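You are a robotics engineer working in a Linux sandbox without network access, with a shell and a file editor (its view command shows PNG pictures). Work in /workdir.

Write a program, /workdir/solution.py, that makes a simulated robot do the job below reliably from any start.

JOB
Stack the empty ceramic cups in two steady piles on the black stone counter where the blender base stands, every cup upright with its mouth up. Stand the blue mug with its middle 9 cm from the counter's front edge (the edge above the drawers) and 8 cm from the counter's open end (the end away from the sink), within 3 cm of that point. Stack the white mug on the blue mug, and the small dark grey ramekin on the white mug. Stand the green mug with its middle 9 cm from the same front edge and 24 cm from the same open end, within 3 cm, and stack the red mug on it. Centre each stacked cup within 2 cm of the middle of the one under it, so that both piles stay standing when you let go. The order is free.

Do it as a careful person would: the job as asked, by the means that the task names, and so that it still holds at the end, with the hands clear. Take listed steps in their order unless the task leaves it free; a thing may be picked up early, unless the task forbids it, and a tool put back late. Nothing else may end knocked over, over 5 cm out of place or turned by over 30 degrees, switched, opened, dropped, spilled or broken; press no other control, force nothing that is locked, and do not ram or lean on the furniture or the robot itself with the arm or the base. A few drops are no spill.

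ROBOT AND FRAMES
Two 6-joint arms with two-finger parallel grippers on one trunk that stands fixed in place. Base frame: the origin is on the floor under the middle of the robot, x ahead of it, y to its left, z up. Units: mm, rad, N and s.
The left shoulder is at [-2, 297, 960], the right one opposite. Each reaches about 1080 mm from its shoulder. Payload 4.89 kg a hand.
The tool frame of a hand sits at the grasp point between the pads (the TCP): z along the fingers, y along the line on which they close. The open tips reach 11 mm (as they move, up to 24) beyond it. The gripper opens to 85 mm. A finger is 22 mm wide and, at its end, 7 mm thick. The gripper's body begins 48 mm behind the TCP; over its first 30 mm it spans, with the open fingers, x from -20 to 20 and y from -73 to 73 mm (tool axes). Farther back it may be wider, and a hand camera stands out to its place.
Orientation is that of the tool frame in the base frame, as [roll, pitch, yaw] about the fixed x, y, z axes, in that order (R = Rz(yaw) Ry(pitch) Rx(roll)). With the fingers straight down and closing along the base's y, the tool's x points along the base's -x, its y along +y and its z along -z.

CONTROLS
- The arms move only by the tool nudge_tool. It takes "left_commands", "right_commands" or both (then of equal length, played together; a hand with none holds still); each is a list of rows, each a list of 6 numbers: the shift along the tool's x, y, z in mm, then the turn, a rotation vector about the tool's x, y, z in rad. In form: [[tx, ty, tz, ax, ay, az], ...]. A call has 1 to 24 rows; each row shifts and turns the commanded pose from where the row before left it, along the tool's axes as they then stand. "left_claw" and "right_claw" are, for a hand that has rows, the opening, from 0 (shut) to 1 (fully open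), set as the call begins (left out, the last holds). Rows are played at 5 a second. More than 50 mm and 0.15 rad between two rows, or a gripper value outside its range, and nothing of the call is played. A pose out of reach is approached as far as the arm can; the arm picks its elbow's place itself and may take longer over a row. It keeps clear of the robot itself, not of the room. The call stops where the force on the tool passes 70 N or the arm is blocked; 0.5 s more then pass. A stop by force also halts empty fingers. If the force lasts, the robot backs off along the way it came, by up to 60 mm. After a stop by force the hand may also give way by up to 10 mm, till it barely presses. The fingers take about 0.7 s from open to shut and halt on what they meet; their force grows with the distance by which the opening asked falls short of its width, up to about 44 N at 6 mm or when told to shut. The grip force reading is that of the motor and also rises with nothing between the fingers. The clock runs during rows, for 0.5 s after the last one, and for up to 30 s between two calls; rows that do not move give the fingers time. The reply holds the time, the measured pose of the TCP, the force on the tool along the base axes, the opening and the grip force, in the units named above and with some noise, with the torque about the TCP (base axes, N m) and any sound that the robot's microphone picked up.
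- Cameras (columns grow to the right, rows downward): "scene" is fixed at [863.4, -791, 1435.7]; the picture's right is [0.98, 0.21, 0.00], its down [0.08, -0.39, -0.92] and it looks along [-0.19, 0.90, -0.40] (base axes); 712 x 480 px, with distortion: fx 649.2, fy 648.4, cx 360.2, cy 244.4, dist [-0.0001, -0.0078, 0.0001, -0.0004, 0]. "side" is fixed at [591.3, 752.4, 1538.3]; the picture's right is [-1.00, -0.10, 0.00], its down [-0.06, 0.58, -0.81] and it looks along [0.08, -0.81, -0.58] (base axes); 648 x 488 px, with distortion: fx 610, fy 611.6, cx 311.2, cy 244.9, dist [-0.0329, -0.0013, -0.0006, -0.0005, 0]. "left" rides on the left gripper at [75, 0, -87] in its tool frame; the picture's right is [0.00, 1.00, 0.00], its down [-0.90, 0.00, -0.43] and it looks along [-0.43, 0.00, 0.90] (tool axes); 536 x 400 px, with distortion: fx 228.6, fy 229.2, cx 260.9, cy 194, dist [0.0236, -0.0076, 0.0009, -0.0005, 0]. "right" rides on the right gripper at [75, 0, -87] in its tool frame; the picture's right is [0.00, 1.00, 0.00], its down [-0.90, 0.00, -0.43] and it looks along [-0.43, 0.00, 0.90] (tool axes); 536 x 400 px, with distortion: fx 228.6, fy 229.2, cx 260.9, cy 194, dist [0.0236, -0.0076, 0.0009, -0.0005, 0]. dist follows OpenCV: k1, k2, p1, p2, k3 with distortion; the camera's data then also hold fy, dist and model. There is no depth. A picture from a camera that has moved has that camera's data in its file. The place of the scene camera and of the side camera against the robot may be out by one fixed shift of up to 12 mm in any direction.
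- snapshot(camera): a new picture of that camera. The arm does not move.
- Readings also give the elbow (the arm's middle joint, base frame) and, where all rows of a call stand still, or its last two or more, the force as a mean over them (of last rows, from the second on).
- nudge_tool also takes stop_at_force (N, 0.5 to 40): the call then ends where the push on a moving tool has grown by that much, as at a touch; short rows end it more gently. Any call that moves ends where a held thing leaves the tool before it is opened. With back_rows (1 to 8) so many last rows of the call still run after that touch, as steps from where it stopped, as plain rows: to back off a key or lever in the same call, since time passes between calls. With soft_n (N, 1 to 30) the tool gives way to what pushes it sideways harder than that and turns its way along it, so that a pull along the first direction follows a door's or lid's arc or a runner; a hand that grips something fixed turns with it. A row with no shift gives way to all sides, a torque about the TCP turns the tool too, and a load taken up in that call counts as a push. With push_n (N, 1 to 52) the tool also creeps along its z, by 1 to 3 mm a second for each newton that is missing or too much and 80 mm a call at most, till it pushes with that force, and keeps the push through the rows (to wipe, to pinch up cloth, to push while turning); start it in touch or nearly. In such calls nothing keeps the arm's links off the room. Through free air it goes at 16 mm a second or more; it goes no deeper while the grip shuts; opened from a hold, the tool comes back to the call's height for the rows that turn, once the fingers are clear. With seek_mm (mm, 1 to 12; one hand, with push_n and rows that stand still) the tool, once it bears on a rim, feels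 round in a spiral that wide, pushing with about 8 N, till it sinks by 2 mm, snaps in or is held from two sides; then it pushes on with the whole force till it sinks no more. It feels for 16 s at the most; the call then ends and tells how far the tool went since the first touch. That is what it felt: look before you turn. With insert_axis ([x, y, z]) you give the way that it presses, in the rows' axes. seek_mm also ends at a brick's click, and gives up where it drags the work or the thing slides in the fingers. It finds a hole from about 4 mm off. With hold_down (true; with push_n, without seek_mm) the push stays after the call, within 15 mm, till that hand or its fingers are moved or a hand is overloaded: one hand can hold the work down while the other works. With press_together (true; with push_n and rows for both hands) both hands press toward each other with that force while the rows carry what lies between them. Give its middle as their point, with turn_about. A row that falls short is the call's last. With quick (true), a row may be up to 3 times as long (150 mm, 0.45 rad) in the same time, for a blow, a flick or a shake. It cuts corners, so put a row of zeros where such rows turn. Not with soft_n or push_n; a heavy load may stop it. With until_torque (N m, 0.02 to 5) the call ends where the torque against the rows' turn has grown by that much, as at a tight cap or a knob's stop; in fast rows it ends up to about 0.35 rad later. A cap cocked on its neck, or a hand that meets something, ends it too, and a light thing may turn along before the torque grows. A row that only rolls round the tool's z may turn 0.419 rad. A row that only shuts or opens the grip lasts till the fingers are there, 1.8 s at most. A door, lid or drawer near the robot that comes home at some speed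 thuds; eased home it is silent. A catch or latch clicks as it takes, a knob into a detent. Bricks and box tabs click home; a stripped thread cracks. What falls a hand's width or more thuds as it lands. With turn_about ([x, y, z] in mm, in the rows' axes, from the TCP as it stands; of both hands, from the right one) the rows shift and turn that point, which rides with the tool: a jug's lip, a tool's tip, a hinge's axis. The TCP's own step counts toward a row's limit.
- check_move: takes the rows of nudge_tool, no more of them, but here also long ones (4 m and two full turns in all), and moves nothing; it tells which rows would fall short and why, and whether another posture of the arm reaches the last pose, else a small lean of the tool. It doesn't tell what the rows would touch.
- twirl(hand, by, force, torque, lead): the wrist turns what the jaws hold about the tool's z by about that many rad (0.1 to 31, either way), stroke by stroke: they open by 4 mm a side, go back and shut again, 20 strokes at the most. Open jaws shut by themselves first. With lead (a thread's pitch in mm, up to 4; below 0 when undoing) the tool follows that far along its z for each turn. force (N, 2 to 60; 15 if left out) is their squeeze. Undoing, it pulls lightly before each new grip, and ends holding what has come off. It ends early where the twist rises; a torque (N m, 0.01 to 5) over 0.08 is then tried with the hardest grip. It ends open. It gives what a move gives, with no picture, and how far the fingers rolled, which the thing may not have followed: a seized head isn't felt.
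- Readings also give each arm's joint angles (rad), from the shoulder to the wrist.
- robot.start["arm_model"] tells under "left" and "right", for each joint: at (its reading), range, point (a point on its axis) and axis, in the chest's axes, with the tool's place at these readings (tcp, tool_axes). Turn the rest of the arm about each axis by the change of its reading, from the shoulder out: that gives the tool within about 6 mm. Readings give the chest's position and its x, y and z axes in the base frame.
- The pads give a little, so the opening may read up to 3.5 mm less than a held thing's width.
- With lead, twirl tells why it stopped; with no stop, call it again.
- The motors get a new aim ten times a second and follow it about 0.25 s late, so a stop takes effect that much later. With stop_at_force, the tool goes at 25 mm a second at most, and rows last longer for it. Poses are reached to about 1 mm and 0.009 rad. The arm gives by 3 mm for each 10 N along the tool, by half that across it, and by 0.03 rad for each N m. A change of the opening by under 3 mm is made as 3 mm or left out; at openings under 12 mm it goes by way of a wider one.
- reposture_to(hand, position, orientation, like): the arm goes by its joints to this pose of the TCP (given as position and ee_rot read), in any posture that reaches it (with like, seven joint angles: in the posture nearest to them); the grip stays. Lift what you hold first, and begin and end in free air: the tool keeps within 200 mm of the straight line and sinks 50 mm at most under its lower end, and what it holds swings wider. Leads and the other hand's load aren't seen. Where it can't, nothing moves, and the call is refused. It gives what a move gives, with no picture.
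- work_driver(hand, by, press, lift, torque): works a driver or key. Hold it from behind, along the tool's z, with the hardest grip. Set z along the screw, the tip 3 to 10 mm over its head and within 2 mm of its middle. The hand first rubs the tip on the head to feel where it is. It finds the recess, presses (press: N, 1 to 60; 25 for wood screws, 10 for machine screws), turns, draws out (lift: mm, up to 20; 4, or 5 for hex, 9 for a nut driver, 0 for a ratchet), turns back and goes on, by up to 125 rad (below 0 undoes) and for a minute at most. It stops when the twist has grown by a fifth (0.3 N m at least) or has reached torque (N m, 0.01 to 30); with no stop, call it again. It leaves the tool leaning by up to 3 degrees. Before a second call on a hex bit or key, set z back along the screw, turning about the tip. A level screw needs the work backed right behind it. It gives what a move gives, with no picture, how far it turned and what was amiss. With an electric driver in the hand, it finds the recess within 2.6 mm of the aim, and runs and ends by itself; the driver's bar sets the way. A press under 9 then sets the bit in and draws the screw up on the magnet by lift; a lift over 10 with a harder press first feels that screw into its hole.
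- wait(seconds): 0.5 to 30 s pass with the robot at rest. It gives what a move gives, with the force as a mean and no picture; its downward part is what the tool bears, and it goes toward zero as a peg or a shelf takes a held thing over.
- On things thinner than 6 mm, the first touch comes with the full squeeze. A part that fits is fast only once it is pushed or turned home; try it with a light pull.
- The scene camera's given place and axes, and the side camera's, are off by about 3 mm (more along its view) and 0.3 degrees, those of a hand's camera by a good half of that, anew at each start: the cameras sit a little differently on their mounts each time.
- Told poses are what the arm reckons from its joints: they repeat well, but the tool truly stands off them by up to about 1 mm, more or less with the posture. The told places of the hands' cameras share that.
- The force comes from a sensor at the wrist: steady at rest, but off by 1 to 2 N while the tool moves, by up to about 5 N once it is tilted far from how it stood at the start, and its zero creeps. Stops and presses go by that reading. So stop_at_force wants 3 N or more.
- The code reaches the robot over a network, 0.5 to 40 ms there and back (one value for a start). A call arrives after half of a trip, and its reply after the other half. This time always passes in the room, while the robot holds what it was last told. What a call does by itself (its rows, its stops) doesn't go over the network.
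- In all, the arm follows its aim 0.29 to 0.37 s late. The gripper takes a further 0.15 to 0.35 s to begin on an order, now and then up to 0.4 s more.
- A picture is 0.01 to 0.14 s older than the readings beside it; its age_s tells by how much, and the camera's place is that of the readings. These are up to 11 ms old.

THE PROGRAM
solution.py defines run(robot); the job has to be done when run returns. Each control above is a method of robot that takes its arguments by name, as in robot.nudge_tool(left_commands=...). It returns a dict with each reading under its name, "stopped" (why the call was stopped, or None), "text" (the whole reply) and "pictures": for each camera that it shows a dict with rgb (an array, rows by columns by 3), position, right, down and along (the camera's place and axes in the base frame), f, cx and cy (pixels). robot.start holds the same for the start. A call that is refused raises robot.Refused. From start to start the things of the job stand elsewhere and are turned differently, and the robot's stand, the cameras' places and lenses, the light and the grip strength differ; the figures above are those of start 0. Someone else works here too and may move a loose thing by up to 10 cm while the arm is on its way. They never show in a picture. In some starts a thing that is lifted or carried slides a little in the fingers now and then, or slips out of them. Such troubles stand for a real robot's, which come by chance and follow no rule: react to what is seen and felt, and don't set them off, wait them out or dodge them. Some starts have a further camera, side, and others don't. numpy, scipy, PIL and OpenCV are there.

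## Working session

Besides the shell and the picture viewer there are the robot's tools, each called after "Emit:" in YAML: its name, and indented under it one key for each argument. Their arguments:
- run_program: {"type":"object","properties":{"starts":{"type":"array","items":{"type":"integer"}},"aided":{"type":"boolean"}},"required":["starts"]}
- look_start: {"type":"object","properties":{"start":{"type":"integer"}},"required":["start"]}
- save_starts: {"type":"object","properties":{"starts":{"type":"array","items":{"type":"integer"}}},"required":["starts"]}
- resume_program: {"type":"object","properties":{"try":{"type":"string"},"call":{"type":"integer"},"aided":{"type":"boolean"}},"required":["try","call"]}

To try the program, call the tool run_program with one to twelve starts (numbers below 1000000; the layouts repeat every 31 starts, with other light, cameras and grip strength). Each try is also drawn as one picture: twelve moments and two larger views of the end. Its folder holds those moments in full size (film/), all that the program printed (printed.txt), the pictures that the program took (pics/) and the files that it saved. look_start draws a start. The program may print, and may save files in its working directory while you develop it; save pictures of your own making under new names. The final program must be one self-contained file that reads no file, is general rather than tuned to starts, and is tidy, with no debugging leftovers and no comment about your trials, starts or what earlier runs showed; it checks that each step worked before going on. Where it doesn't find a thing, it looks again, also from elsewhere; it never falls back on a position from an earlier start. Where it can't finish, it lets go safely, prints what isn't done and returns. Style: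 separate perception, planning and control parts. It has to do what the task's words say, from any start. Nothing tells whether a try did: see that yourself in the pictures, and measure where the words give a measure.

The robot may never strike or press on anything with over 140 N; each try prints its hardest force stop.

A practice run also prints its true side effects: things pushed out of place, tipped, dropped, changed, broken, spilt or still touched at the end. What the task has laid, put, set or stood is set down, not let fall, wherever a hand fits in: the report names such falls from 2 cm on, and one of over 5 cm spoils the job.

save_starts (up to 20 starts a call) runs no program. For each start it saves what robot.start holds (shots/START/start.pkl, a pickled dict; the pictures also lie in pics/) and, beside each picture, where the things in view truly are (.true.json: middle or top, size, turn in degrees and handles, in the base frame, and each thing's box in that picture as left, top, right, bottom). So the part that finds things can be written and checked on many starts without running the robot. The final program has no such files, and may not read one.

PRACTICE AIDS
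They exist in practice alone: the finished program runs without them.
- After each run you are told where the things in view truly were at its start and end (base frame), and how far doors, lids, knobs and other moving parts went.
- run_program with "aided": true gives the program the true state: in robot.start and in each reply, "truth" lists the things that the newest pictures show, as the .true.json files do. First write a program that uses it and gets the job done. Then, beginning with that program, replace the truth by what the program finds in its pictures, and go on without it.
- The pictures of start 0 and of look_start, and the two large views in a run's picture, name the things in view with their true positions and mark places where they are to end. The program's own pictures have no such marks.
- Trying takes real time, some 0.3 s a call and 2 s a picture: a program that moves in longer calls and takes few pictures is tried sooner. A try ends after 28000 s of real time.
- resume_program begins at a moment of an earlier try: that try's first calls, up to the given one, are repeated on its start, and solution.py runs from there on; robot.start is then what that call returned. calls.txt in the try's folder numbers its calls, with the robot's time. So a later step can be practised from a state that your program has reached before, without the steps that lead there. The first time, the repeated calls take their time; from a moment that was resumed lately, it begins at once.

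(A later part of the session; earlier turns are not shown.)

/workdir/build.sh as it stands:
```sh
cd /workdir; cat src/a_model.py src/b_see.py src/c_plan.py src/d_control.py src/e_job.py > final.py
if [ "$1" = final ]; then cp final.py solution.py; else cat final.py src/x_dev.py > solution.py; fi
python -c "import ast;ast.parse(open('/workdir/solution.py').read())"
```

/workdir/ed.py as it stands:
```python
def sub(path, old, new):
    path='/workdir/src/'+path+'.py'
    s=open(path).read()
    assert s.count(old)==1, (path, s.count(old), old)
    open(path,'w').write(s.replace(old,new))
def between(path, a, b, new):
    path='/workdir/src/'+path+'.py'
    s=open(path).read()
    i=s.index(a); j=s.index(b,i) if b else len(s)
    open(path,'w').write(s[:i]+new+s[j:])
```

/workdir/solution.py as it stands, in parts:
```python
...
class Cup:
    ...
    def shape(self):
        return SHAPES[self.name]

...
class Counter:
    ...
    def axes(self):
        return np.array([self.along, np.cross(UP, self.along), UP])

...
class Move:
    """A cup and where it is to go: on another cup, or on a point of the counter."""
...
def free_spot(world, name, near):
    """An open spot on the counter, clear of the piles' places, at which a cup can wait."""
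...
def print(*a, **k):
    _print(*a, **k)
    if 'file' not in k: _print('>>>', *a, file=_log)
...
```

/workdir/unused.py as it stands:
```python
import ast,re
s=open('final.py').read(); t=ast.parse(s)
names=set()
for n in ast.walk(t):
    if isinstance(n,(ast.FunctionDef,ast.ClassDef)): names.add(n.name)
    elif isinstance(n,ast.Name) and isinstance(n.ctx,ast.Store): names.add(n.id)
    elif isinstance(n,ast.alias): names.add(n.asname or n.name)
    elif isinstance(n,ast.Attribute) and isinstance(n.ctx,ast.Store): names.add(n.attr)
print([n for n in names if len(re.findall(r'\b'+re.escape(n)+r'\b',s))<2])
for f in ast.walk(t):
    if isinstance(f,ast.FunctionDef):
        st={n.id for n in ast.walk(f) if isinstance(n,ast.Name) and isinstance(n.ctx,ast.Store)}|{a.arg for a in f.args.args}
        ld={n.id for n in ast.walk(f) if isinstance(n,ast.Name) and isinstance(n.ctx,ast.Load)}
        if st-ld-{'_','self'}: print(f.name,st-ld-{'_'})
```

Emit:
run_program:
  starts: [41,50]
  aided: true

```text
start 41: the program ran to its end; ended at 444 s after 204 calls; force stops 0; side effects: none; picture: runs/017_start41/film.png
truly, at the start (base frame, mm): mug middle [752.0, 5.0, 960.0], turned -18.0 degrees; left counter top [721.0, 113.0, 914.0], turned -45.0 degrees; mug middle [685.0, -135.0, 960.0], turned 135.0 degrees; ramekin middle [793.0, 413.0, 932.0], turned 50.0 degrees; mug middle [950.0, -9.0, 960.0], turned 135.0 degrees; mug middle [888.0, 133.0, 960.0], turned 135.0 degrees; blender dial middle [566.0, 151.0, 977.0], turned to 0.0 degrees (shut 0.0, open 100.0); blender base middle [643.0, 191.0, 995.0], turned -63.0 degrees
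truly, at the end (base frame, mm): mug middle [488.0, 93.0, 960.0], turned 139.0 degrees; left counter top [721.0, 113.0, 914.0], turned -45.0 degrees; mug middle [490.0, 92.0, 1049.0], turned 129.0 degrees; ramekin middle [479.0, 79.0, 1113.0], turned 55.0 degrees; mug middle [603.0, -20.0, 960.0], turned 132.0 degrees; mug middle [603.0, -21.0, 1049.0], turned 130.0 degrees; blender dial middle [566.0, 151.0, 977.0], turned to 0.0 degrees (shut 0.0, open 100.0)
truly, parts that move: blender dial turns from 0 (shut) to 100 (open) degrees: 0 at the start, 0 to 0 on the way, 0 at the end; faucet spout turns from -70 (shut) to 70 (open) degrees: -42 at the start, -42 to -42 on the way, -42 at the end; corner chest top drawer slides from 0 (shut) to 420 (open) mm: 0 at the start, 0 to 0 on the way, 0 at the end; corner chest second drawer slides from 0 (shut) to 420 (open) mm: 0 at the start, 0 to 0 on the way, 0 at the end; right gym ring turns from -40 (shut) to 40 (open) degrees: 0 at the start, 0 to 0 on the way, 0 at the end
Setback: the white mug has slid in the fingers.
Setback: the red mug has slid in the fingers.
Setback: the ramekin has slid in the fingers.
Done: both piles stand.

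start 50: the program ran to its end; ended at 451 s after 203 calls; force stops 0; side effects: none; picture: runs/017_start50/film.png
truly, at the start (base frame, mm): mug middle [780.0, 19.0, 960.0], turned 135.0 degrees; left counter top [721.0, 113.0, 914.0], turned -45.0 degrees; mug middle [725.0, -101.0, 960.0], turned 135.0 degrees; ramekin middle [793.0, 398.0, 932.0], turned 168.0 degrees; mug middle [950.0, -9.0, 960.0], turned 135.0 degrees; mug middle [922.0, 138.0, 960.0], turned 135.0 degrees; blender dial middle [566.0, 151.0, 977.0], turned to 0.0 degrees (shut 0.0, open 100.0); blender base middle [643.0, 191.0, 995.0], turned -63.0 degrees
truly, at the end (base frame, mm): mug middle [489.0, 93.0, 960.0], turned 132.0 degrees; left counter top [721.0, 113.0, 914.0], turned -45.0 degrees; mug middle [490.0, 92.0, 1049.0], turned 127.0 degrees; ramekin middle [480.0, 81.0, 1113.0], turned 180.0 degrees; mug middle [603.0, -20.0, 960.0], turned 132.0 degrees; mug middle [602.0, -19.0, 1049.0], turned 136.0 degrees; blender dial middle [566.0, 151.0, 977.0], turned to 0.0 degrees (shut 0.0, open 100.0)
truly, parts that move: blender dial turns from 0 (shut) to 100 (open) degrees: 0 at the start, 0 to 0 on the way, 0 at the end; faucet spout turns from -70 (shut) to 70 (open) degrees: -42 at the start, -42 to -42 on the way, -42 at the end; corner chest top drawer slides from 0 (shut) to 420 (open) mm: 0 at the start, 0 to 0 on the way, 0 at the end; corner chest second drawer slides from 0 (shut) to 420 (open) mm: 0 at the start, 0 to 0 on the way, 0 at the end; right gym ring turns from -40 (shut) to 40 (open) degrees: 0 at the start, 0 to 0 on the way, 0 at the end
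Setback: the white mug has been moved.
Setback: the white mug has slid in the fingers.
Setback: the red mug has slid in the fingers.
Setback: the ramekin has slid in the fingers.
Done: both piles stand.
```

```bash
cd /workdir && sh build.sh final && awk 'length>120{print FILENAME": "FNR": "length}' solution.py; python unused.py; grep -n -i "dev\|debug\|open(\|pickle\|trial[s ]*run\|start [0-9]" solution.py; grep -c "" solution.py; sed -n '/^def plan_move/,/^def plan_looks/p;/^def up_to_next_look/,/^class PathPlanner/p' solution.py; sed -n '/^OUTWARD/,/^    # ---- getting/p;/    def next_move/,$p' solution.py; md5sum solution.py
```

```text
['__post_init__']
1504
def plan_move(world, arms, most_lean):
    """The next move and the pinches for it, or None. A cup that is too far for a good pinch is fetched nearer."""
    moves = list(useful_moves(world, most_lean))
    fetches = [Move(cup.name, spot=free_spot(world, cup.name, cup.foot - 100 * world.counter.axes[1]))
               for cup in (world.cups[move.name] for move in moves) if cup.on_counter]
    for move, tilts in [*product(moves, [TILTS]), *product(fetches, [FAR_TILTS])]:
        pinches = plan_pinches(world, arms, move, tilts)
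        if pinches:
            return move, pinches
    return None


def plan_looks(world, arms, aim, distance, earlier_eyes):
def up_to_next_look(path):
    """The part of a carrying path before the load goes up or arrives, or None where no such look is due."""
    poses, length = resample(path, np.linspace(0, 1, 100)), travel(path).sum()
    gone = np.linspace(0, length, 100)
    not_yet_there = gone < length - 120
    still_low = np.cumprod(poses[:, 2] < poses[0, 2] + 15) > 0
    for part in (not_yet_there & still_low, not_yet_there):
        if gone[part].max(initial=0) > 60:
            return poses[part]
    return None


class PathPlanner:
OUTWARD = {"left": 1, "right": -1}
MAX_ROUNDS = 24         # of moving a cup, good or bad
MAX_SEARCHES = 2        # for one thing, in vain
MAX_LOOKS = 10          # in one search
MAX_RETAKES = 2         # of one cup
MAX_SLIDE = 8.0         # in the fingers
NEAR_LOOK, FAR_LOOK = 280.0, 380.0


def rest_pose(side):
    """Beside the trunk, out of the other arm's way."""
    return np.array([330.0, 430.0 * OUTWARD[side], 1230.0, 0.0, 0.0, 0.0])


class Job:
    def __init__(self, robot):
        self.hands = {side: Hand(robot, side) for side in OUTWARD}
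        self.arms = {side: hand.arm for side, hand in self.hands.items()}
        self.world = None
        self.set_downs = dict.fromkeys(ORDER, 0)
        self.retakes = dict.fromkeys(ORDER, 0)
        self.searches = dict.fromkeys(SHAPES, 0)

    # ---- getting about
    def next_move(self):
        """The next move and the pinches for it, or None where there is nothing left that can be done."""
        most_lean = {name: STRAIGHT if self.set_downs[name] < 3 and not self.world.on_top_of(name) else UPRIGHT
                     for name in ORDER if name in self.world.cups}
        return plan_move(self.world, self.arms, most_lean)

    def work(self):
        """Move cups until a last look shows that no more is to be done. Returns the cups that it did not show."""
        views = [self.find_counter()]
        unseen = None
        for _ in range(MAX_ROUNDS):
            try:
                self.search(views)
                views = []
                if "blender" not in self.world.cups:
                    print("The blender base is not found, so it is not safe to reach among the cups.")
                    break
                plan = self.next_move()
                if plan is not None:
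                    move, pinches = plan
                    unseen = None
                    self.put(self.take(pinches, move.name), move)
                elif unseen is None:
                    unseen = self.inspect()
                else:
                    break
            except Setback as setback:
                print(f"Setback: {setback}.")
                self.recover()
        return unseen or set()


def run(robot):
    job, unseen = Job(robot), set()
    try:
        unseen = job.work()
        for side in job.hands:
            job.rest(side)
    except Setback as setback:
        print(f"Stopping: {setback}.")
    undone = [name for name in ORDER if job.world is None or not in_place(job.world, name, UPRIGHT)]
    if undone:
        print("Not done: these cups are not in their places:", ", ".join(undone))
    elif unseen:
        print("Both piles are built, but the last look did not show:", ", ".join(sorted(unseen)))
    else:
        print("Done: both piles stand.")
6df18fec43d864853fb459a108ac0c81  solution.py
```

```bash
cd /workdir && python - <<'E'
from ed import *
sub('c_plan','''    fetches = [Move(cup.name, spot=free_spot(world, cup.name, cup.foot - 100 * world.counter.axes[1]))
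               for cup in (world.cups[move.name] for move in moves) if cup.on_counter]
''','''    cups, nearer = [world.cups[move.name] for move in moves], -100 * world.counter.axes[1]
    fetches = [Move(cup.name, spot=free_spot(world, cup.name, cup.foot + nearer)) for cup in cups if cup.on_counter]
''')
E
sh build.sh final; python t25.py '[296,1]'; awk 'length>120' solution.py; md5sum solution.py
```

```text
(296, 16, 'green', array([474., 427.]), [], ['red aside'])
2 0
e4b59d2d1a1aa904a52a202126a38df4  solution.py
```

Emit:
run_program:
  starts: [20,21,22,23,24,25,26,27,28,29,30]

```text
start 20: the program ran to its end; ended at 319 s after 135 calls; force stops 0; side effects: none; picture: runs/018_start20/film.png
truly, at the start (base frame, mm): mug middle [780.0, 19.0, 960.0], turned 135.0 degrees; left counter top [721.0, 113.0, 914.0], turned -45.0 degrees; mug middle [741.0, -127.0, 960.0], turned 135.0 degrees; ramekin middle [799.0, 416.0, 932.0], turned 26.0 degrees; mug middle [950.0, -9.0, 960.0], turned 135.0 degrees; mug middle [914.0, 140.0, 960.0], turned 135.0 degrees; blender dial middle [566.0, 151.0, 977.0], turned to 0.0 degrees (shut 0.0, open 100.0); blender base middle [643.0, 191.0, 995.0], turned -63.0 degrees
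truly, at the end (base frame, mm): mug middle [489.0, 94.0, 960.0], turned 133.0 degrees; left counter top [721.0, 113.0, 914.0], turned -45.0 degrees; mug middle [489.0, 94.0, 1049.0], turned 132.0 degrees; ramekin middle [479.0, 84.0, 1113.0], turned 22.0 degrees; mug middle [603.0, -19.0, 960.0], turned 130.0 degrees; mug middle [604.0, -20.0, 1049.0], turned 128.0 degrees; blender dial middle [566.0, 151.0, 977.0], turned to 0.0 degrees (shut 0.0, open 100.0)
truly, parts that move: blender dial turns from 0 (shut) to 100 (open) degrees: 0 at the start, 0 to 0 on the way, 0 at the end; faucet spout turns from -70 (shut) to 70 (open) degrees: -42 at the start, -42 to -42 on the way, -42 at the end; corner chest top drawer slides from 0 (shut) to 420 (open) mm: 0 at the start, 0 to 0 on the way, 0 at the end; corner chest second drawer slides from 0 (shut) to 420 (open) mm: 0 at the start, 0 to 0 on the way, 0 at the end; right gym ring turns from -40 (shut) to 40 (open) degrees: 0 at the start, 0 to 0 on the way, 0 at the end
Done: both piles stand.

start 21: the program ran to its end; ended at 296 s after 130 calls; force stops 0; side effects: none; picture: runs/018_start21/film.png
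truly, at the start (base frame, mm): mug middle [700.0, -78.0, 960.0], turned 72.0 degrees; left counter top [651.0, 42.0, 914.0], turned -45.0 degrees; mug middle [632.0, -194.0, 960.0], turned 135.0 degrees; ramekin middle [668.0, 301.0, 932.0], turned 2.0 degrees; mug middle [879.0, -80.0, 960.0], turned 135.0 degrees; mug middle [834.0, 51.0, 960.0], turned 135.0 degrees; blender dial middle [495.0, 81.0, 977.0], turned to 0.0 degrees (shut 0.0, open 100.0); blender base middle [573.0, 120.0, 995.0], turned -63.0 degrees; blender base cord middle [842.0, 224.0, 1002.0]
truly, at the end (base frame, mm): mug middle [416.0, 22.0, 960.0], turned 135.0 degrees; left counter top [651.0, 42.0, 914.0], turned -45.0 degrees; mug middle [416.0, 23.0, 1049.0], turned 138.0 degrees; ramekin middle [405.0, 11.0, 1113.0], turned 1.0 degrees; mug middle [532.0, -91.0, 960.0], turned 137.0 degrees; mug middle [532.0, -90.0, 1049.0], turned 138.0 degrees
truly, parts that move: blender dial turns from 0 (shut) to 100 (open) degrees: 0 at the start, 0 to 0 on the way, 0 at the end; right gym ring turns from -40 (shut) to 40 (open) degrees: 0 at the start, 0 to 0 on the way, 0 at the end; corner chest top drawer slides from 0 (shut) to 420 (open) mm: 0 at the start, 0 to 0 on the way, 0 at the end; corner chest second drawer slides from 0 (shut) to 420 (open) mm: 0 at the start, 0 to 0 on the way, 0 at the end; faucet spout turns from -70 (shut) to 70 (open) degrees: -42 at the start, -42 to -42 on the way, -42 at the end
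Done: both piles stand.

start 22: the program ran to its end; ended at 353 s after 151 calls; force stops 0; side effects: none; picture: runs/018_start22/film.png
truly, at the start (base frame, mm): mug middle [745.0, -16.0, 960.0], turned 135.0 degrees; left counter top [686.0, 78.0, 914.0], turned -45.0 degrees; mug middle [709.0, -162.0, 960.0], turned 135.0 degrees; ramekin middle [703.0, 357.0, 932.0], turned 65.0 degrees; mug middle [922.0, -87.0, 960.0], turned -10.0 degrees; mug middle [860.0, 63.0, 960.0], turned 135.0 degrees; blender dial middle [530.0, 116.0, 977.0], turned to 0.0 degrees (shut 0.0, open 100.0); blender base middle [608.0, 156.0, 995.0], turned -63.0 degrees
truly, at the end (base frame, mm): mug middle [454.0, 56.0, 960.0], turned 130.0 degrees; left counter top [686.0, 78.0, 914.0], turned -45.0 degrees; mug middle [454.0, 57.0, 1049.0], turned 131.0 degrees; ramekin middle [442.0, 47.0, 1113.0], turned 63.0 degrees; mug middle [572.0, -56.0, 960.0], turned 111.0 degrees; mug middle [570.0, -53.0, 1049.0], turned 126.0 degrees
truly, parts that move: blender dial turns from 0 (shut) to 100 (open) degrees: 0 at the start, 0 to 0 on the way, 0 at the end; faucet spout turns from -70 (shut) to 70 (open) degrees: -42 at the start, -42 to -42 on the way, -42 at the end; right gym ring turns from -40 (shut) to 40 (open) degrees: 0 at the start, 0 to 0 on the way, 0 at the end; corner chest top drawer slides from 0 (shut) to 420 (open) mm: 0 at the start, 0 to 0 on the way, 0 at the end; corner chest second drawer slides from 0 (shut) to 420 (open) mm: 0 at the start, 0 to 0 on the way, 0 at the end
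Done: both piles stand.

start 23: the program ran to its end; ended at 346 s after 148 calls; force stops 0; side effects: none; picture: runs/018_start23/film.png
truly, at the start (base frame, mm): mug middle [780.0, 19.0, 960.0], turned 135.0 degrees; left counter top [721.0, 113.0, 914.0], turned -45.0 degrees; mug middle [732.0, -124.0, 960.0], turned 135.0 degrees; ramekin middle [734.0, 403.0, 932.0], turned 36.0 degrees; mug middle [961.0, -21.0, 960.0], turned -38.0 degrees; mug middle [889.0, 124.0, 960.0], turned 135.0 degrees; blender dial middle [566.0, 151.0, 977.0], turned to 0.0 degrees (shut 0.0, open 100.0); blender base middle [643.0, 191.0, 995.0], turned -63.0 degrees
truly, at the end (base frame, mm): mug middle [490.0, 92.0, 960.0], turned 130.0 degrees; left counter top [721.0, 113.0, 914.0], turned -45.0 degrees; mug middle [491.0, 92.0, 1049.0], turned 128.0 degrees; ramekin middle [481.0, 81.0, 1113.0], turned 40.0 degrees; mug middle [606.0, -20.0, 960.0], turned 117.0 degrees; mug middle [603.0, -18.0, 1049.0], turned 131.0 degrees; blender dial middle [566.0, 151.0, 977.0], turned to 0.0 degrees (shut 0.0, open 100.0)
truly, parts that move: blender dial turns from 0 (shut) to 100 (open) degrees: 0 at the start, 0 to 0 on the way, 0 at the end; faucet spout turns from -70 (shut) to 70 (open) degrees: -42 at the start, -42 to -42 on the way, -42 at the end; right gym ring turns from -40 (shut) to 40 (open) degrees: 0 at the start, 0 to 0 on the way, 0 at the end; corner chest top drawer slides from 0 (shut) to 420 (open) mm: 0 at the start, 0 to 0 on the way, 0 at the end; corner chest second drawer slides from 0 (shut) to 420 (open) mm: 0 at the start, 0 to 0 on the way, 0 at the end
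Setback: there is less room at the green mug than it seemed.
Done: both piles stand.

start 24: the program ran to its end; ended at 322 s after 141 calls; force stops 0; side effects: none; picture: runs/018_start24/film.png
truly, at the start (base frame, mm): mug middle [734.0, -9.0, 960.0], turned 29.0 degrees; left counter top [686.0, 78.0, 914.0], turned -45.0 degrees; mug middle [675.0, -164.0, 960.0], turned 135.0 degrees; ramekin middle [732.0, 337.0, 932.0], turned -89.0 degrees; mug middle [914.0, -45.0, 960.0], turned 135.0 degrees; mug middle [864.0, 123.0, 960.0], turned 135.0 degrees; blender dial middle [530.0, 116.0, 977.0], turned to 0.0 degrees (shut 0.0, open 100.0); blender base middle [608.0, 156.0, 995.0], turned -63.0 degrees
truly, at the end (base frame, mm): mug middle [455.0, 58.0, 960.0], turned 129.0 degrees; left counter top [686.0, 78.0, 914.0], turned -45.0 degrees; mug middle [454.0, 59.0, 1049.0], turned 134.0 degrees; ramekin middle [444.0, 48.0, 1113.0], turned -87.0 degrees; mug middle [569.0, -56.0, 960.0], turned 131.0 degrees; mug middle [569.0, -55.0, 1049.0], turned 131.0 degrees; blender dial middle [530.0, 116.0, 977.0], turned to 0.0 degrees (shut 0.0, open 100.0)
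truly, parts that move: blender dial turns from 0 (shut) to 100 (open) degrees: 0 at the start, 0 to 0 on the way, 0 at the end; faucet spout turns from -70 (shut) to 70 (open) degrees: -42 at the start, -42 to -42 on the way, -42 at the end; corner chest top drawer slides from 0 (shut) to 420 (open) mm: 0 at the start, 0 to 0 on the way, 0 at the end; right gym ring turns from -40 (shut) to 40 (open) degrees: 0 at the start, 0 to 0 on the way, 0 at the end; corner chest second drawer slides from 0 (shut) to 420 (open) mm: 0 at the start, 0 to 0 on the way, 0 at the end
Done: both piles stand.

start 25: the program ran to its end; ended at 334 s after 148 calls; force stops 0; side effects: none; picture: runs/018_start25/film.png
truly, at the start (base frame, mm): mug middle [736.0, -4.0, 960.0], turned 126.0 degrees; left counter top [686.0, 78.0, 914.0], turned -45.0 degrees; mug middle [674.0, -172.0, 960.0], turned 135.0 degrees; ramekin middle [711.0, 349.0, 932.0], turned -43.0 degrees; mug middle [874.0, -34.0, 960.0], turned 45.0 degrees; mug middle [852.0, 105.0, 960.0], turned 135.0 degrees; blender dial middle [530.0, 116.0, 977.0], turned to 0.0 degrees (shut 0.0, open 100.0); blender base middle [608.0, 156.0, 995.0], turned -63.0 degrees
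truly, at the end (base frame, mm): mug middle [453.0, 57.0, 960.0], turned 136.0 degrees; left counter top [686.0, 78.0, 914.0], turned -45.0 degrees; mug middle [453.0, 58.0, 1049.0], turned 137.0 degrees; ramekin middle [442.0, 46.0, 1113.0], turned -44.0 degrees; mug middle [568.0, -62.0, 960.0], turned 104.0 degrees; mug middle [563.0, -55.0, 1049.0], turned 135.0 degrees
truly, parts that move: blender dial turns from 0 (shut) to 100 (open) degrees: 0 at the start, 0 to 0 on the way, 0 at the end; faucet spout turns from -70 (shut) to 70 (open) degrees: -42 at the start, -42 to -42 on the way, -42 at the end; corner chest top drawer slides from 0 (shut) to 420 (open) mm: 0 at the start, 0 to 0 on the way, 0 at the end; right gym ring turns from -40 (shut) to 40 (open) degrees: 0 at the start, 0 to 0 on the way, 0 at the end; corner chest second drawer slides from 0 (shut) to 420 (open) mm: 0 at the start, 0 to 0 on the way, 0 at the end
Setback: the blue mug has been moved.
Done: both piles stand.

start 26: the program ran to its end; ended at 328 s after 140 calls; force stops 0; side effects: none; picture: runs/018_start26/film.png
truly, at the start (base frame, mm): mug middle [815.0, -16.0, 960.0], turned 135.0 degrees; left counter top [757.0, 78.0, 914.0], turned -45.0 degrees; mug middle [734.0, -166.0, 960.0], turned 135.0 degrees; ramekin middle [813.0, 354.0, 932.0], turned -174.0 degrees; mug middle [979.0, -60.0, 960.0], turned 42.0 degrees; mug middle [918.0, 95.0, 960.0], turned 135.0 degrees; blender dial middle [601.0, 116.0, 977.0], turned to 0.0 degrees (shut 0.0, open 100.0); blender base middle [679.0, 156.0, 995.0], turned -63.0 degrees
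truly, at the end (base frame, mm): mug middle [523.0, 60.0, 960.0], turned 134.0 degrees; left counter top [757.0, 78.0, 914.0], turned -45.0 degrees; mug middle [524.0, 60.0, 1049.0], turned 133.0 degrees; ramekin middle [513.0, 49.0, 1113.0], turned -176.0 degrees; mug middle [640.0, -55.0, 960.0], turned 119.0 degrees; mug middle [637.0, -53.0, 1049.0], turned 132.0 degrees
truly, parts that move: blender dial turns from 0 (shut) to 100 (open) degrees: 0 at the start, 0 to 0 on the way, 0 at the end; corner chest top drawer slides from 0 (shut) to 420 (open) mm: 0 at the start, 0 to 0 on the way, 0 at the end; corner chest second drawer slides from 0 (shut) to 420 (open) mm: 0 at the start, 0 to 0 on the way, 0 at the end; faucet spout turns from -70 (shut) to 70 (open) degrees: -42 at the start, -42 to -42 on the way, -42 at the end; right gym ring turns from -40 (shut) to 40 (open) degrees: 0 at the start, 0 to 0 on the way, 0 at the end
Setback: there is less room at the green mug than it seemed.
Done: both piles stand.

start 27: the program ran to its end; ended at 323 s after 141 calls; force stops 0; side effects: none; picture: runs/018_start27/film.png
truly, at the start (base frame, mm): mug middle [747.0, -38.0, 960.0], turned -8.0 degrees; left counter top [686.0, 78.0, 914.0], turned -45.0 degrees; mug middle [672.0, -154.0, 960.0], turned 135.0 degrees; ramekin middle [713.0, 334.0, 932.0], turned -140.0 degrees; mug middle [914.0, -45.0, 960.0], turned 135.0 degrees; mug middle [849.0, 97.0, 960.0], turned 135.0 degrees; blender dial middle [530.0, 116.0, 977.0], turned to 0.0 degrees (shut 0.0, open 100.0); blender base middle [608.0, 156.0, 995.0], turned -63.0 degrees
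truly, at the end (base frame, mm): mug middle [449.0, 56.0, 960.0], turned 142.0 degrees; left counter top [686.0, 78.0, 914.0], turned -45.0 degrees; mug middle [451.0, 55.0, 1049.0], turned 134.0 degrees; ramekin middle [441.0, 43.0, 1113.0], turned -138.0 degrees; mug middle [568.0, -56.0, 960.0], turned 134.0 degrees; mug middle [568.0, -56.0, 1049.0], turned 135.0 degrees; blender dial middle [530.0, 116.0, 977.0], turned to 0.0 degrees (shut 0.0, open 100.0)
truly, parts that move: blender dial turns from 0 (shut) to 100 (open) degrees: 0 at the start, 0 to 0 on the way, 0 at the end; right gym ring turns from -40 (shut) to 40 (open) degrees: 0 at the start, 0 to 0 on the way, 0 at the end; faucet spout turns from -70 (shut) to 70 (open) degrees: -42 at the start, -42 to -42 on the way, -42 at the end; corner chest top drawer slides from 0 (shut) to 420 (open) mm: 0 at the start, 0 to 0 on the way, 0 at the end; corner chest second drawer slides from 0 (shut) to 420 (open) mm: 0 at the start, 0 to 0 on the way, 0 at the end
Done: both piles stand.

start 28: the program ran to its end; ended at 335 s after 147 calls; force stops 0; side effects: none; picture: runs/018_start28/film.png
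truly, at the start (base frame, mm): mug middle [709.0, -52.0, 960.0], turned 135.0 degrees; left counter top [651.0, 42.0, 914.0], turned -45.0 degrees; mug middle [658.0, -185.0, 960.0], turned 135.0 degrees; ramekin middle [725.0, 342.0, 932.0], turned 20.0 degrees; mug middle [889.0, -88.0, 960.0], turned -53.0 degrees; mug middle [834.0, 77.0, 960.0], turned 135.0 degrees; blender dial middle [495.0, 81.0, 977.0], turned to 0.0 degrees (shut 0.0, open 100.0); blender base middle [573.0, 120.0, 995.0], turned -63.0 degrees
truly, at the end (base frame, mm): mug middle [419.0, 26.0, 960.0], turned 136.0 degrees; left counter top [651.0, 42.0, 914.0], turned -45.0 degrees; mug middle [419.0, 26.0, 1049.0], turned 137.0 degrees; ramekin middle [410.0, 16.0, 1113.0], turned 22.0 degrees; mug middle [531.0, -94.0, 960.0], turned 103.0 degrees; mug middle [526.0, -88.0, 1049.0], turned 134.0 degrees
truly, parts that move: blender dial turns from 0 (shut) to 100 (open) degrees: 0 at the start, 0 to 0 on the way, 0 at the end; faucet spout turns from -70 (shut) to 70 (open) degrees: -42 at the start, -42 to -42 on the way, -42 at the end; corner chest top drawer slides from 0 (shut) to 420 (open) mm: 0 at the start, 0 to 0 on the way, 0 at the end; right gym ring turns from -40 (shut) to 40 (open) degrees: 0 at the start, 0 to 0 on the way, 0 at the end; corner chest second drawer slides from 0 (shut) to 420 (open) mm: 0 at the start, 0 to 0 on the way, 0 at the end
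Done: both piles stand.

start 29: the program ran to its end; ended at 314 s after 137 calls; force stops 0; side effects: none; picture: runs/018_start29/film.png
truly, at the start (base frame, mm): mug middle [745.0, -87.0, 960.0], turned 135.0 degrees; left counter top [686.0, 7.0, 914.0], turned -45.0 degrees; mug middle [683.0, -235.0, 960.0], turned 135.0 degrees; ramekin middle [690.0, 266.0, 932.0], turned -31.0 degrees; mug middle [914.0, -115.0, 960.0], turned 135.0 degrees; mug middle [859.0, -6.0, 960.0], turned 135.0 degrees; blender dial middle [530.0, 45.0, 977.0], turned to 0.0 degrees (shut 0.0, open 100.0); blender base middle [608.0, 85.0, 995.0], turned -63.0 degrees
truly, at the end (base frame, mm): mug middle [453.0, -15.0, 960.0], turned 132.0 degrees; left counter top [686.0, 7.0, 914.0], turned -45.0 degrees; mug middle [453.0, -14.0, 1049.0], turned 134.0 degrees; ramekin middle [445.0, -26.0, 1113.0], turned -27.0 degrees; mug middle [568.0, -128.0, 960.0], turned 133.0 degrees; mug middle [568.0, -128.0, 1049.0], turned 133.0 degrees
truly, parts that move: blender dial turns from 0 (shut) to 100 (open) degrees: 0 at the start, 0 to 0 on the way, 0 at the end; faucet spout turns from -70 (shut) to 70 (open) degrees: -42 at the start, -42 to -42 on the way, -42 at the end; right gym ring turns from -40 (shut) to 40 (open) degrees: 0 at the start, 0 to 0 on the way, 0 at the end; corner chest top drawer slides from 0 (shut) to 420 (open) mm: 0 at the start, 0 to 0 on the way, 0 at the end; corner chest second drawer slides from 0 (shut) to 420 (open) mm: 0 at the start, 0 to 0 on the way, 0 at the end
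Done: both piles stand.

start 30: the program ran to its end; ended at 311 s after 138 calls; force stops 0; side effects: none; picture: runs/018_start30/film.png
truly, at the start (base frame, mm): mug middle [780.0, 19.0, 960.0], turned 135.0 degrees; left counter top [721.0, 113.0, 914.0], turned -45.0 degrees; mug middle [687.0, -141.0, 960.0], turned 135.0 degrees; ramekin middle [808.0, 401.0, 932.0], turned -40.0 degrees; mug middle [950.0, -9.0, 960.0], turned 135.0 degrees; mug middle [914.0, 140.0, 960.0], turned 135.0 degrees; blender dial middle [566.0, 151.0, 977.0], turned to 0.0 degrees (shut 0.0, open 100.0); blender base middle [643.0, 191.0, 995.0], turned -63.0 degrees
truly, at the end (base frame, mm): mug middle [488.0, 91.0, 960.0], turned 137.0 degrees; left counter top [721.0, 113.0, 914.0], turned -45.0 degrees; mug middle [488.0, 91.0, 1049.0], turned 137.0 degrees; ramekin middle [479.0, 80.0, 1113.0], turned -41.0 degrees; mug middle [602.0, -23.0, 960.0], turned 137.0 degrees; mug middle [602.0, -23.0, 1049.0], turned 138.0 degrees; blender dial middle [566.0, 151.0, 977.0], turned to 0.0 degrees (shut 0.0, open 100.0)
truly, parts that move: blender dial turns from 0 (shut) to 100 (open) degrees: 0 at the start, 0 to 0 on the way, 0 at the end; faucet spout turns from -70 (shut) to 70 (open) degrees: -42 at the start, -42 to -42 on the way, -42 at the end; corner chest top drawer slides from 0 (shut) to 420 (open) mm: 0 at the start, 0 to 0 on the way, 0 at the end; corner chest second drawer slides from 0 (shut) to 420 (open) mm: 0 at the start, 0 to 0 on the way, 0 at the end; right gym ring turns from -40 (shut) to 40 (open) degrees: 0 at the start, 0 to 0 on the way, 0 at the end
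Done: both piles stand.
```

```bash
cd /workdir && cat > t30.py <<'E'
import numpy as np, cv2
D={20:((721,113),(489,94,133),(489,94,132),(479,84),(603,-19,130),(604,-20,128)),
21:((651,42),(416,22,135),(416,23,138),(405,11),(532,-91,137),(532,-90,138)),
22:((686,78),(454,56,130),(454,57,131),(442,47),(572,-56,111),(570,-53,126)),
23:((721,113),(490,92,130),(491,92,128),(481,81),(606,-20,117),(603,-18,131)),
24:((686,78),(455,58,129),(454,59,134),(444,48),(569,-56,131),(569,-55,131)),
25:((686,78),(453,57,136),(453,58,137),(442,46),(568,-62,104),(563,-55,135)),
26:((757,78),(523,60,134),(524,60,133),(513,49),(640,-55,119),(637,-53,132)),
27:((686,78),(449,56,142),(451,55,134),(441,43),(568,-56,134),(568,-56,135)),
28:((651,42),(419,26,136),(419,26,137),(410,16),(531,-94,103),(526,-88,134)),
29:((686,7),(453,-15,132),(453,-14,134),(445,-26),(568,-128,133),(568,-128,133)),
30:((721,113),(488,91,137),(488,91,137),(479,80),(602,-23,137),(602,-23,138))}
def axis(m):
    a=np.radians(m[2]); return np.array(m[:2])+np.array([[np.cos(a),-np.sin(a)],[np.sin(a),np.cos(a)]])@[-1.6,14.7]
n=np.linalg.norm
for name,f in (('by the body axis',axis),('by the box middle, handle included',lambda m:np.array(m[:2]))):
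    R=[]
    for s,(c,b,w,r,g,d) in D.items():
        gb=np.array(c)+[438.5-686,42.3-78]; gg=np.array(c)+[552-686,-71-78]
        R.append([n(f(b)-gb),n(f(g)-gg),n(f(w)-f(b)),n(np.array(r)-f(w)),n(f(d)-f(g))])
    print(name,'worst: blue, green, white/blue, ramekin/white, red/green',np.max(R,0).round(1))
ims=[cv2.imread(f'runs/018_start{s}/film.png') for s in D]
ims=[cv2.resize(i[i.shape[0]*3//5:,:i.shape[1]//2],(480,300)) for i in ims]; ims.append(ims[0]*0)
cv2.imwrite('v/a.png',np.vstack([np.hstack(ims[r:r+3]) for r in range(0,12,3)]))
E
python t30.py; md5sum solution.py runs/018_start30/solution.py; cat runs/018_start*/printed.txt | sort | uniq -c
```

```text
by the body axis worst: blue, green, white/blue, ramekin/white, red/green [10.3 10.7  0.9  2.4  1. ]
by the box middle, handle included worst: blue, green, white/blue, ramekin/white, red/green [25.1 25.   2.2 16.3  8.6]
e4b59d2d1a1aa904a52a202126a38df4  solution.py
e4b59d2d1a1aa904a52a202126a38df4  runs/018_start30/solution.py
     11 Done: both piles stand.
      1 Setback: the blue mug has been moved.
      2 Setback: there is less room at the green mug than it seemed.
```

View /workdir/v/a.png

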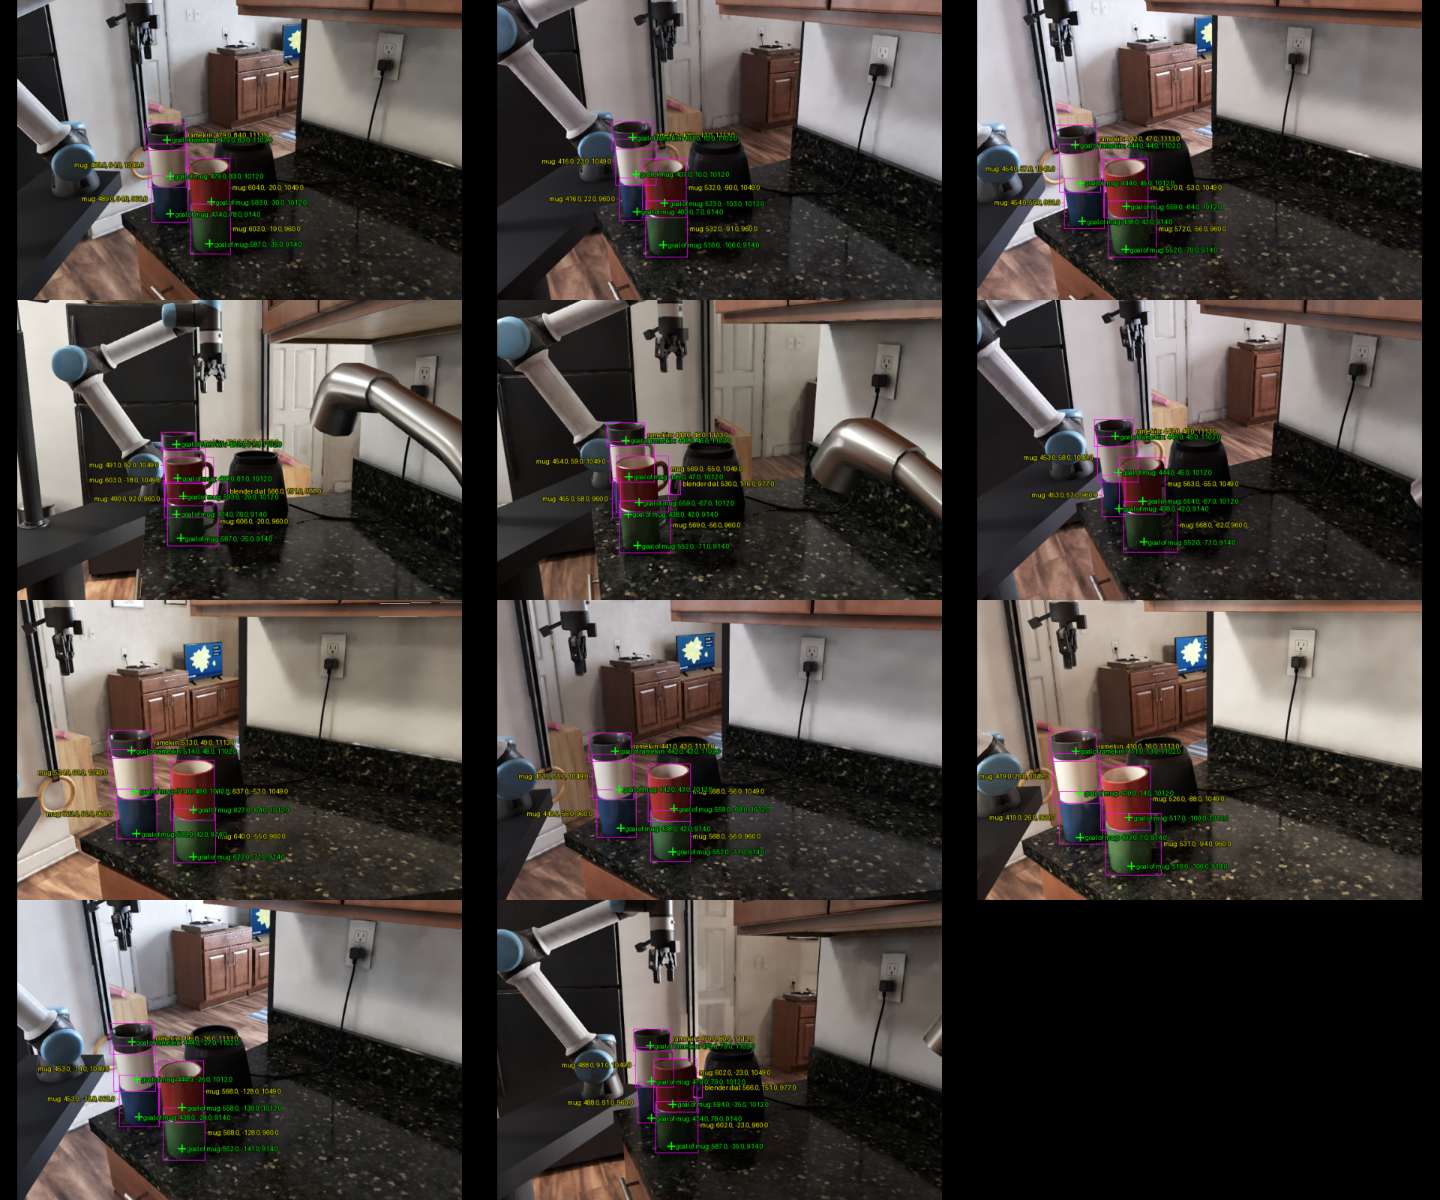

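```bash
cd /workdir && md5sum solution.py && python3 -m py_compile solution.py && echo compiled && wc -l solution.py && grep -nE "open\(|truth|pickle|imread|imwrite" solution.py | head
```

```text
e4b59d2d1a1aa904a52a202126a38df4  solution.py
compiled
1504 solution.py
```

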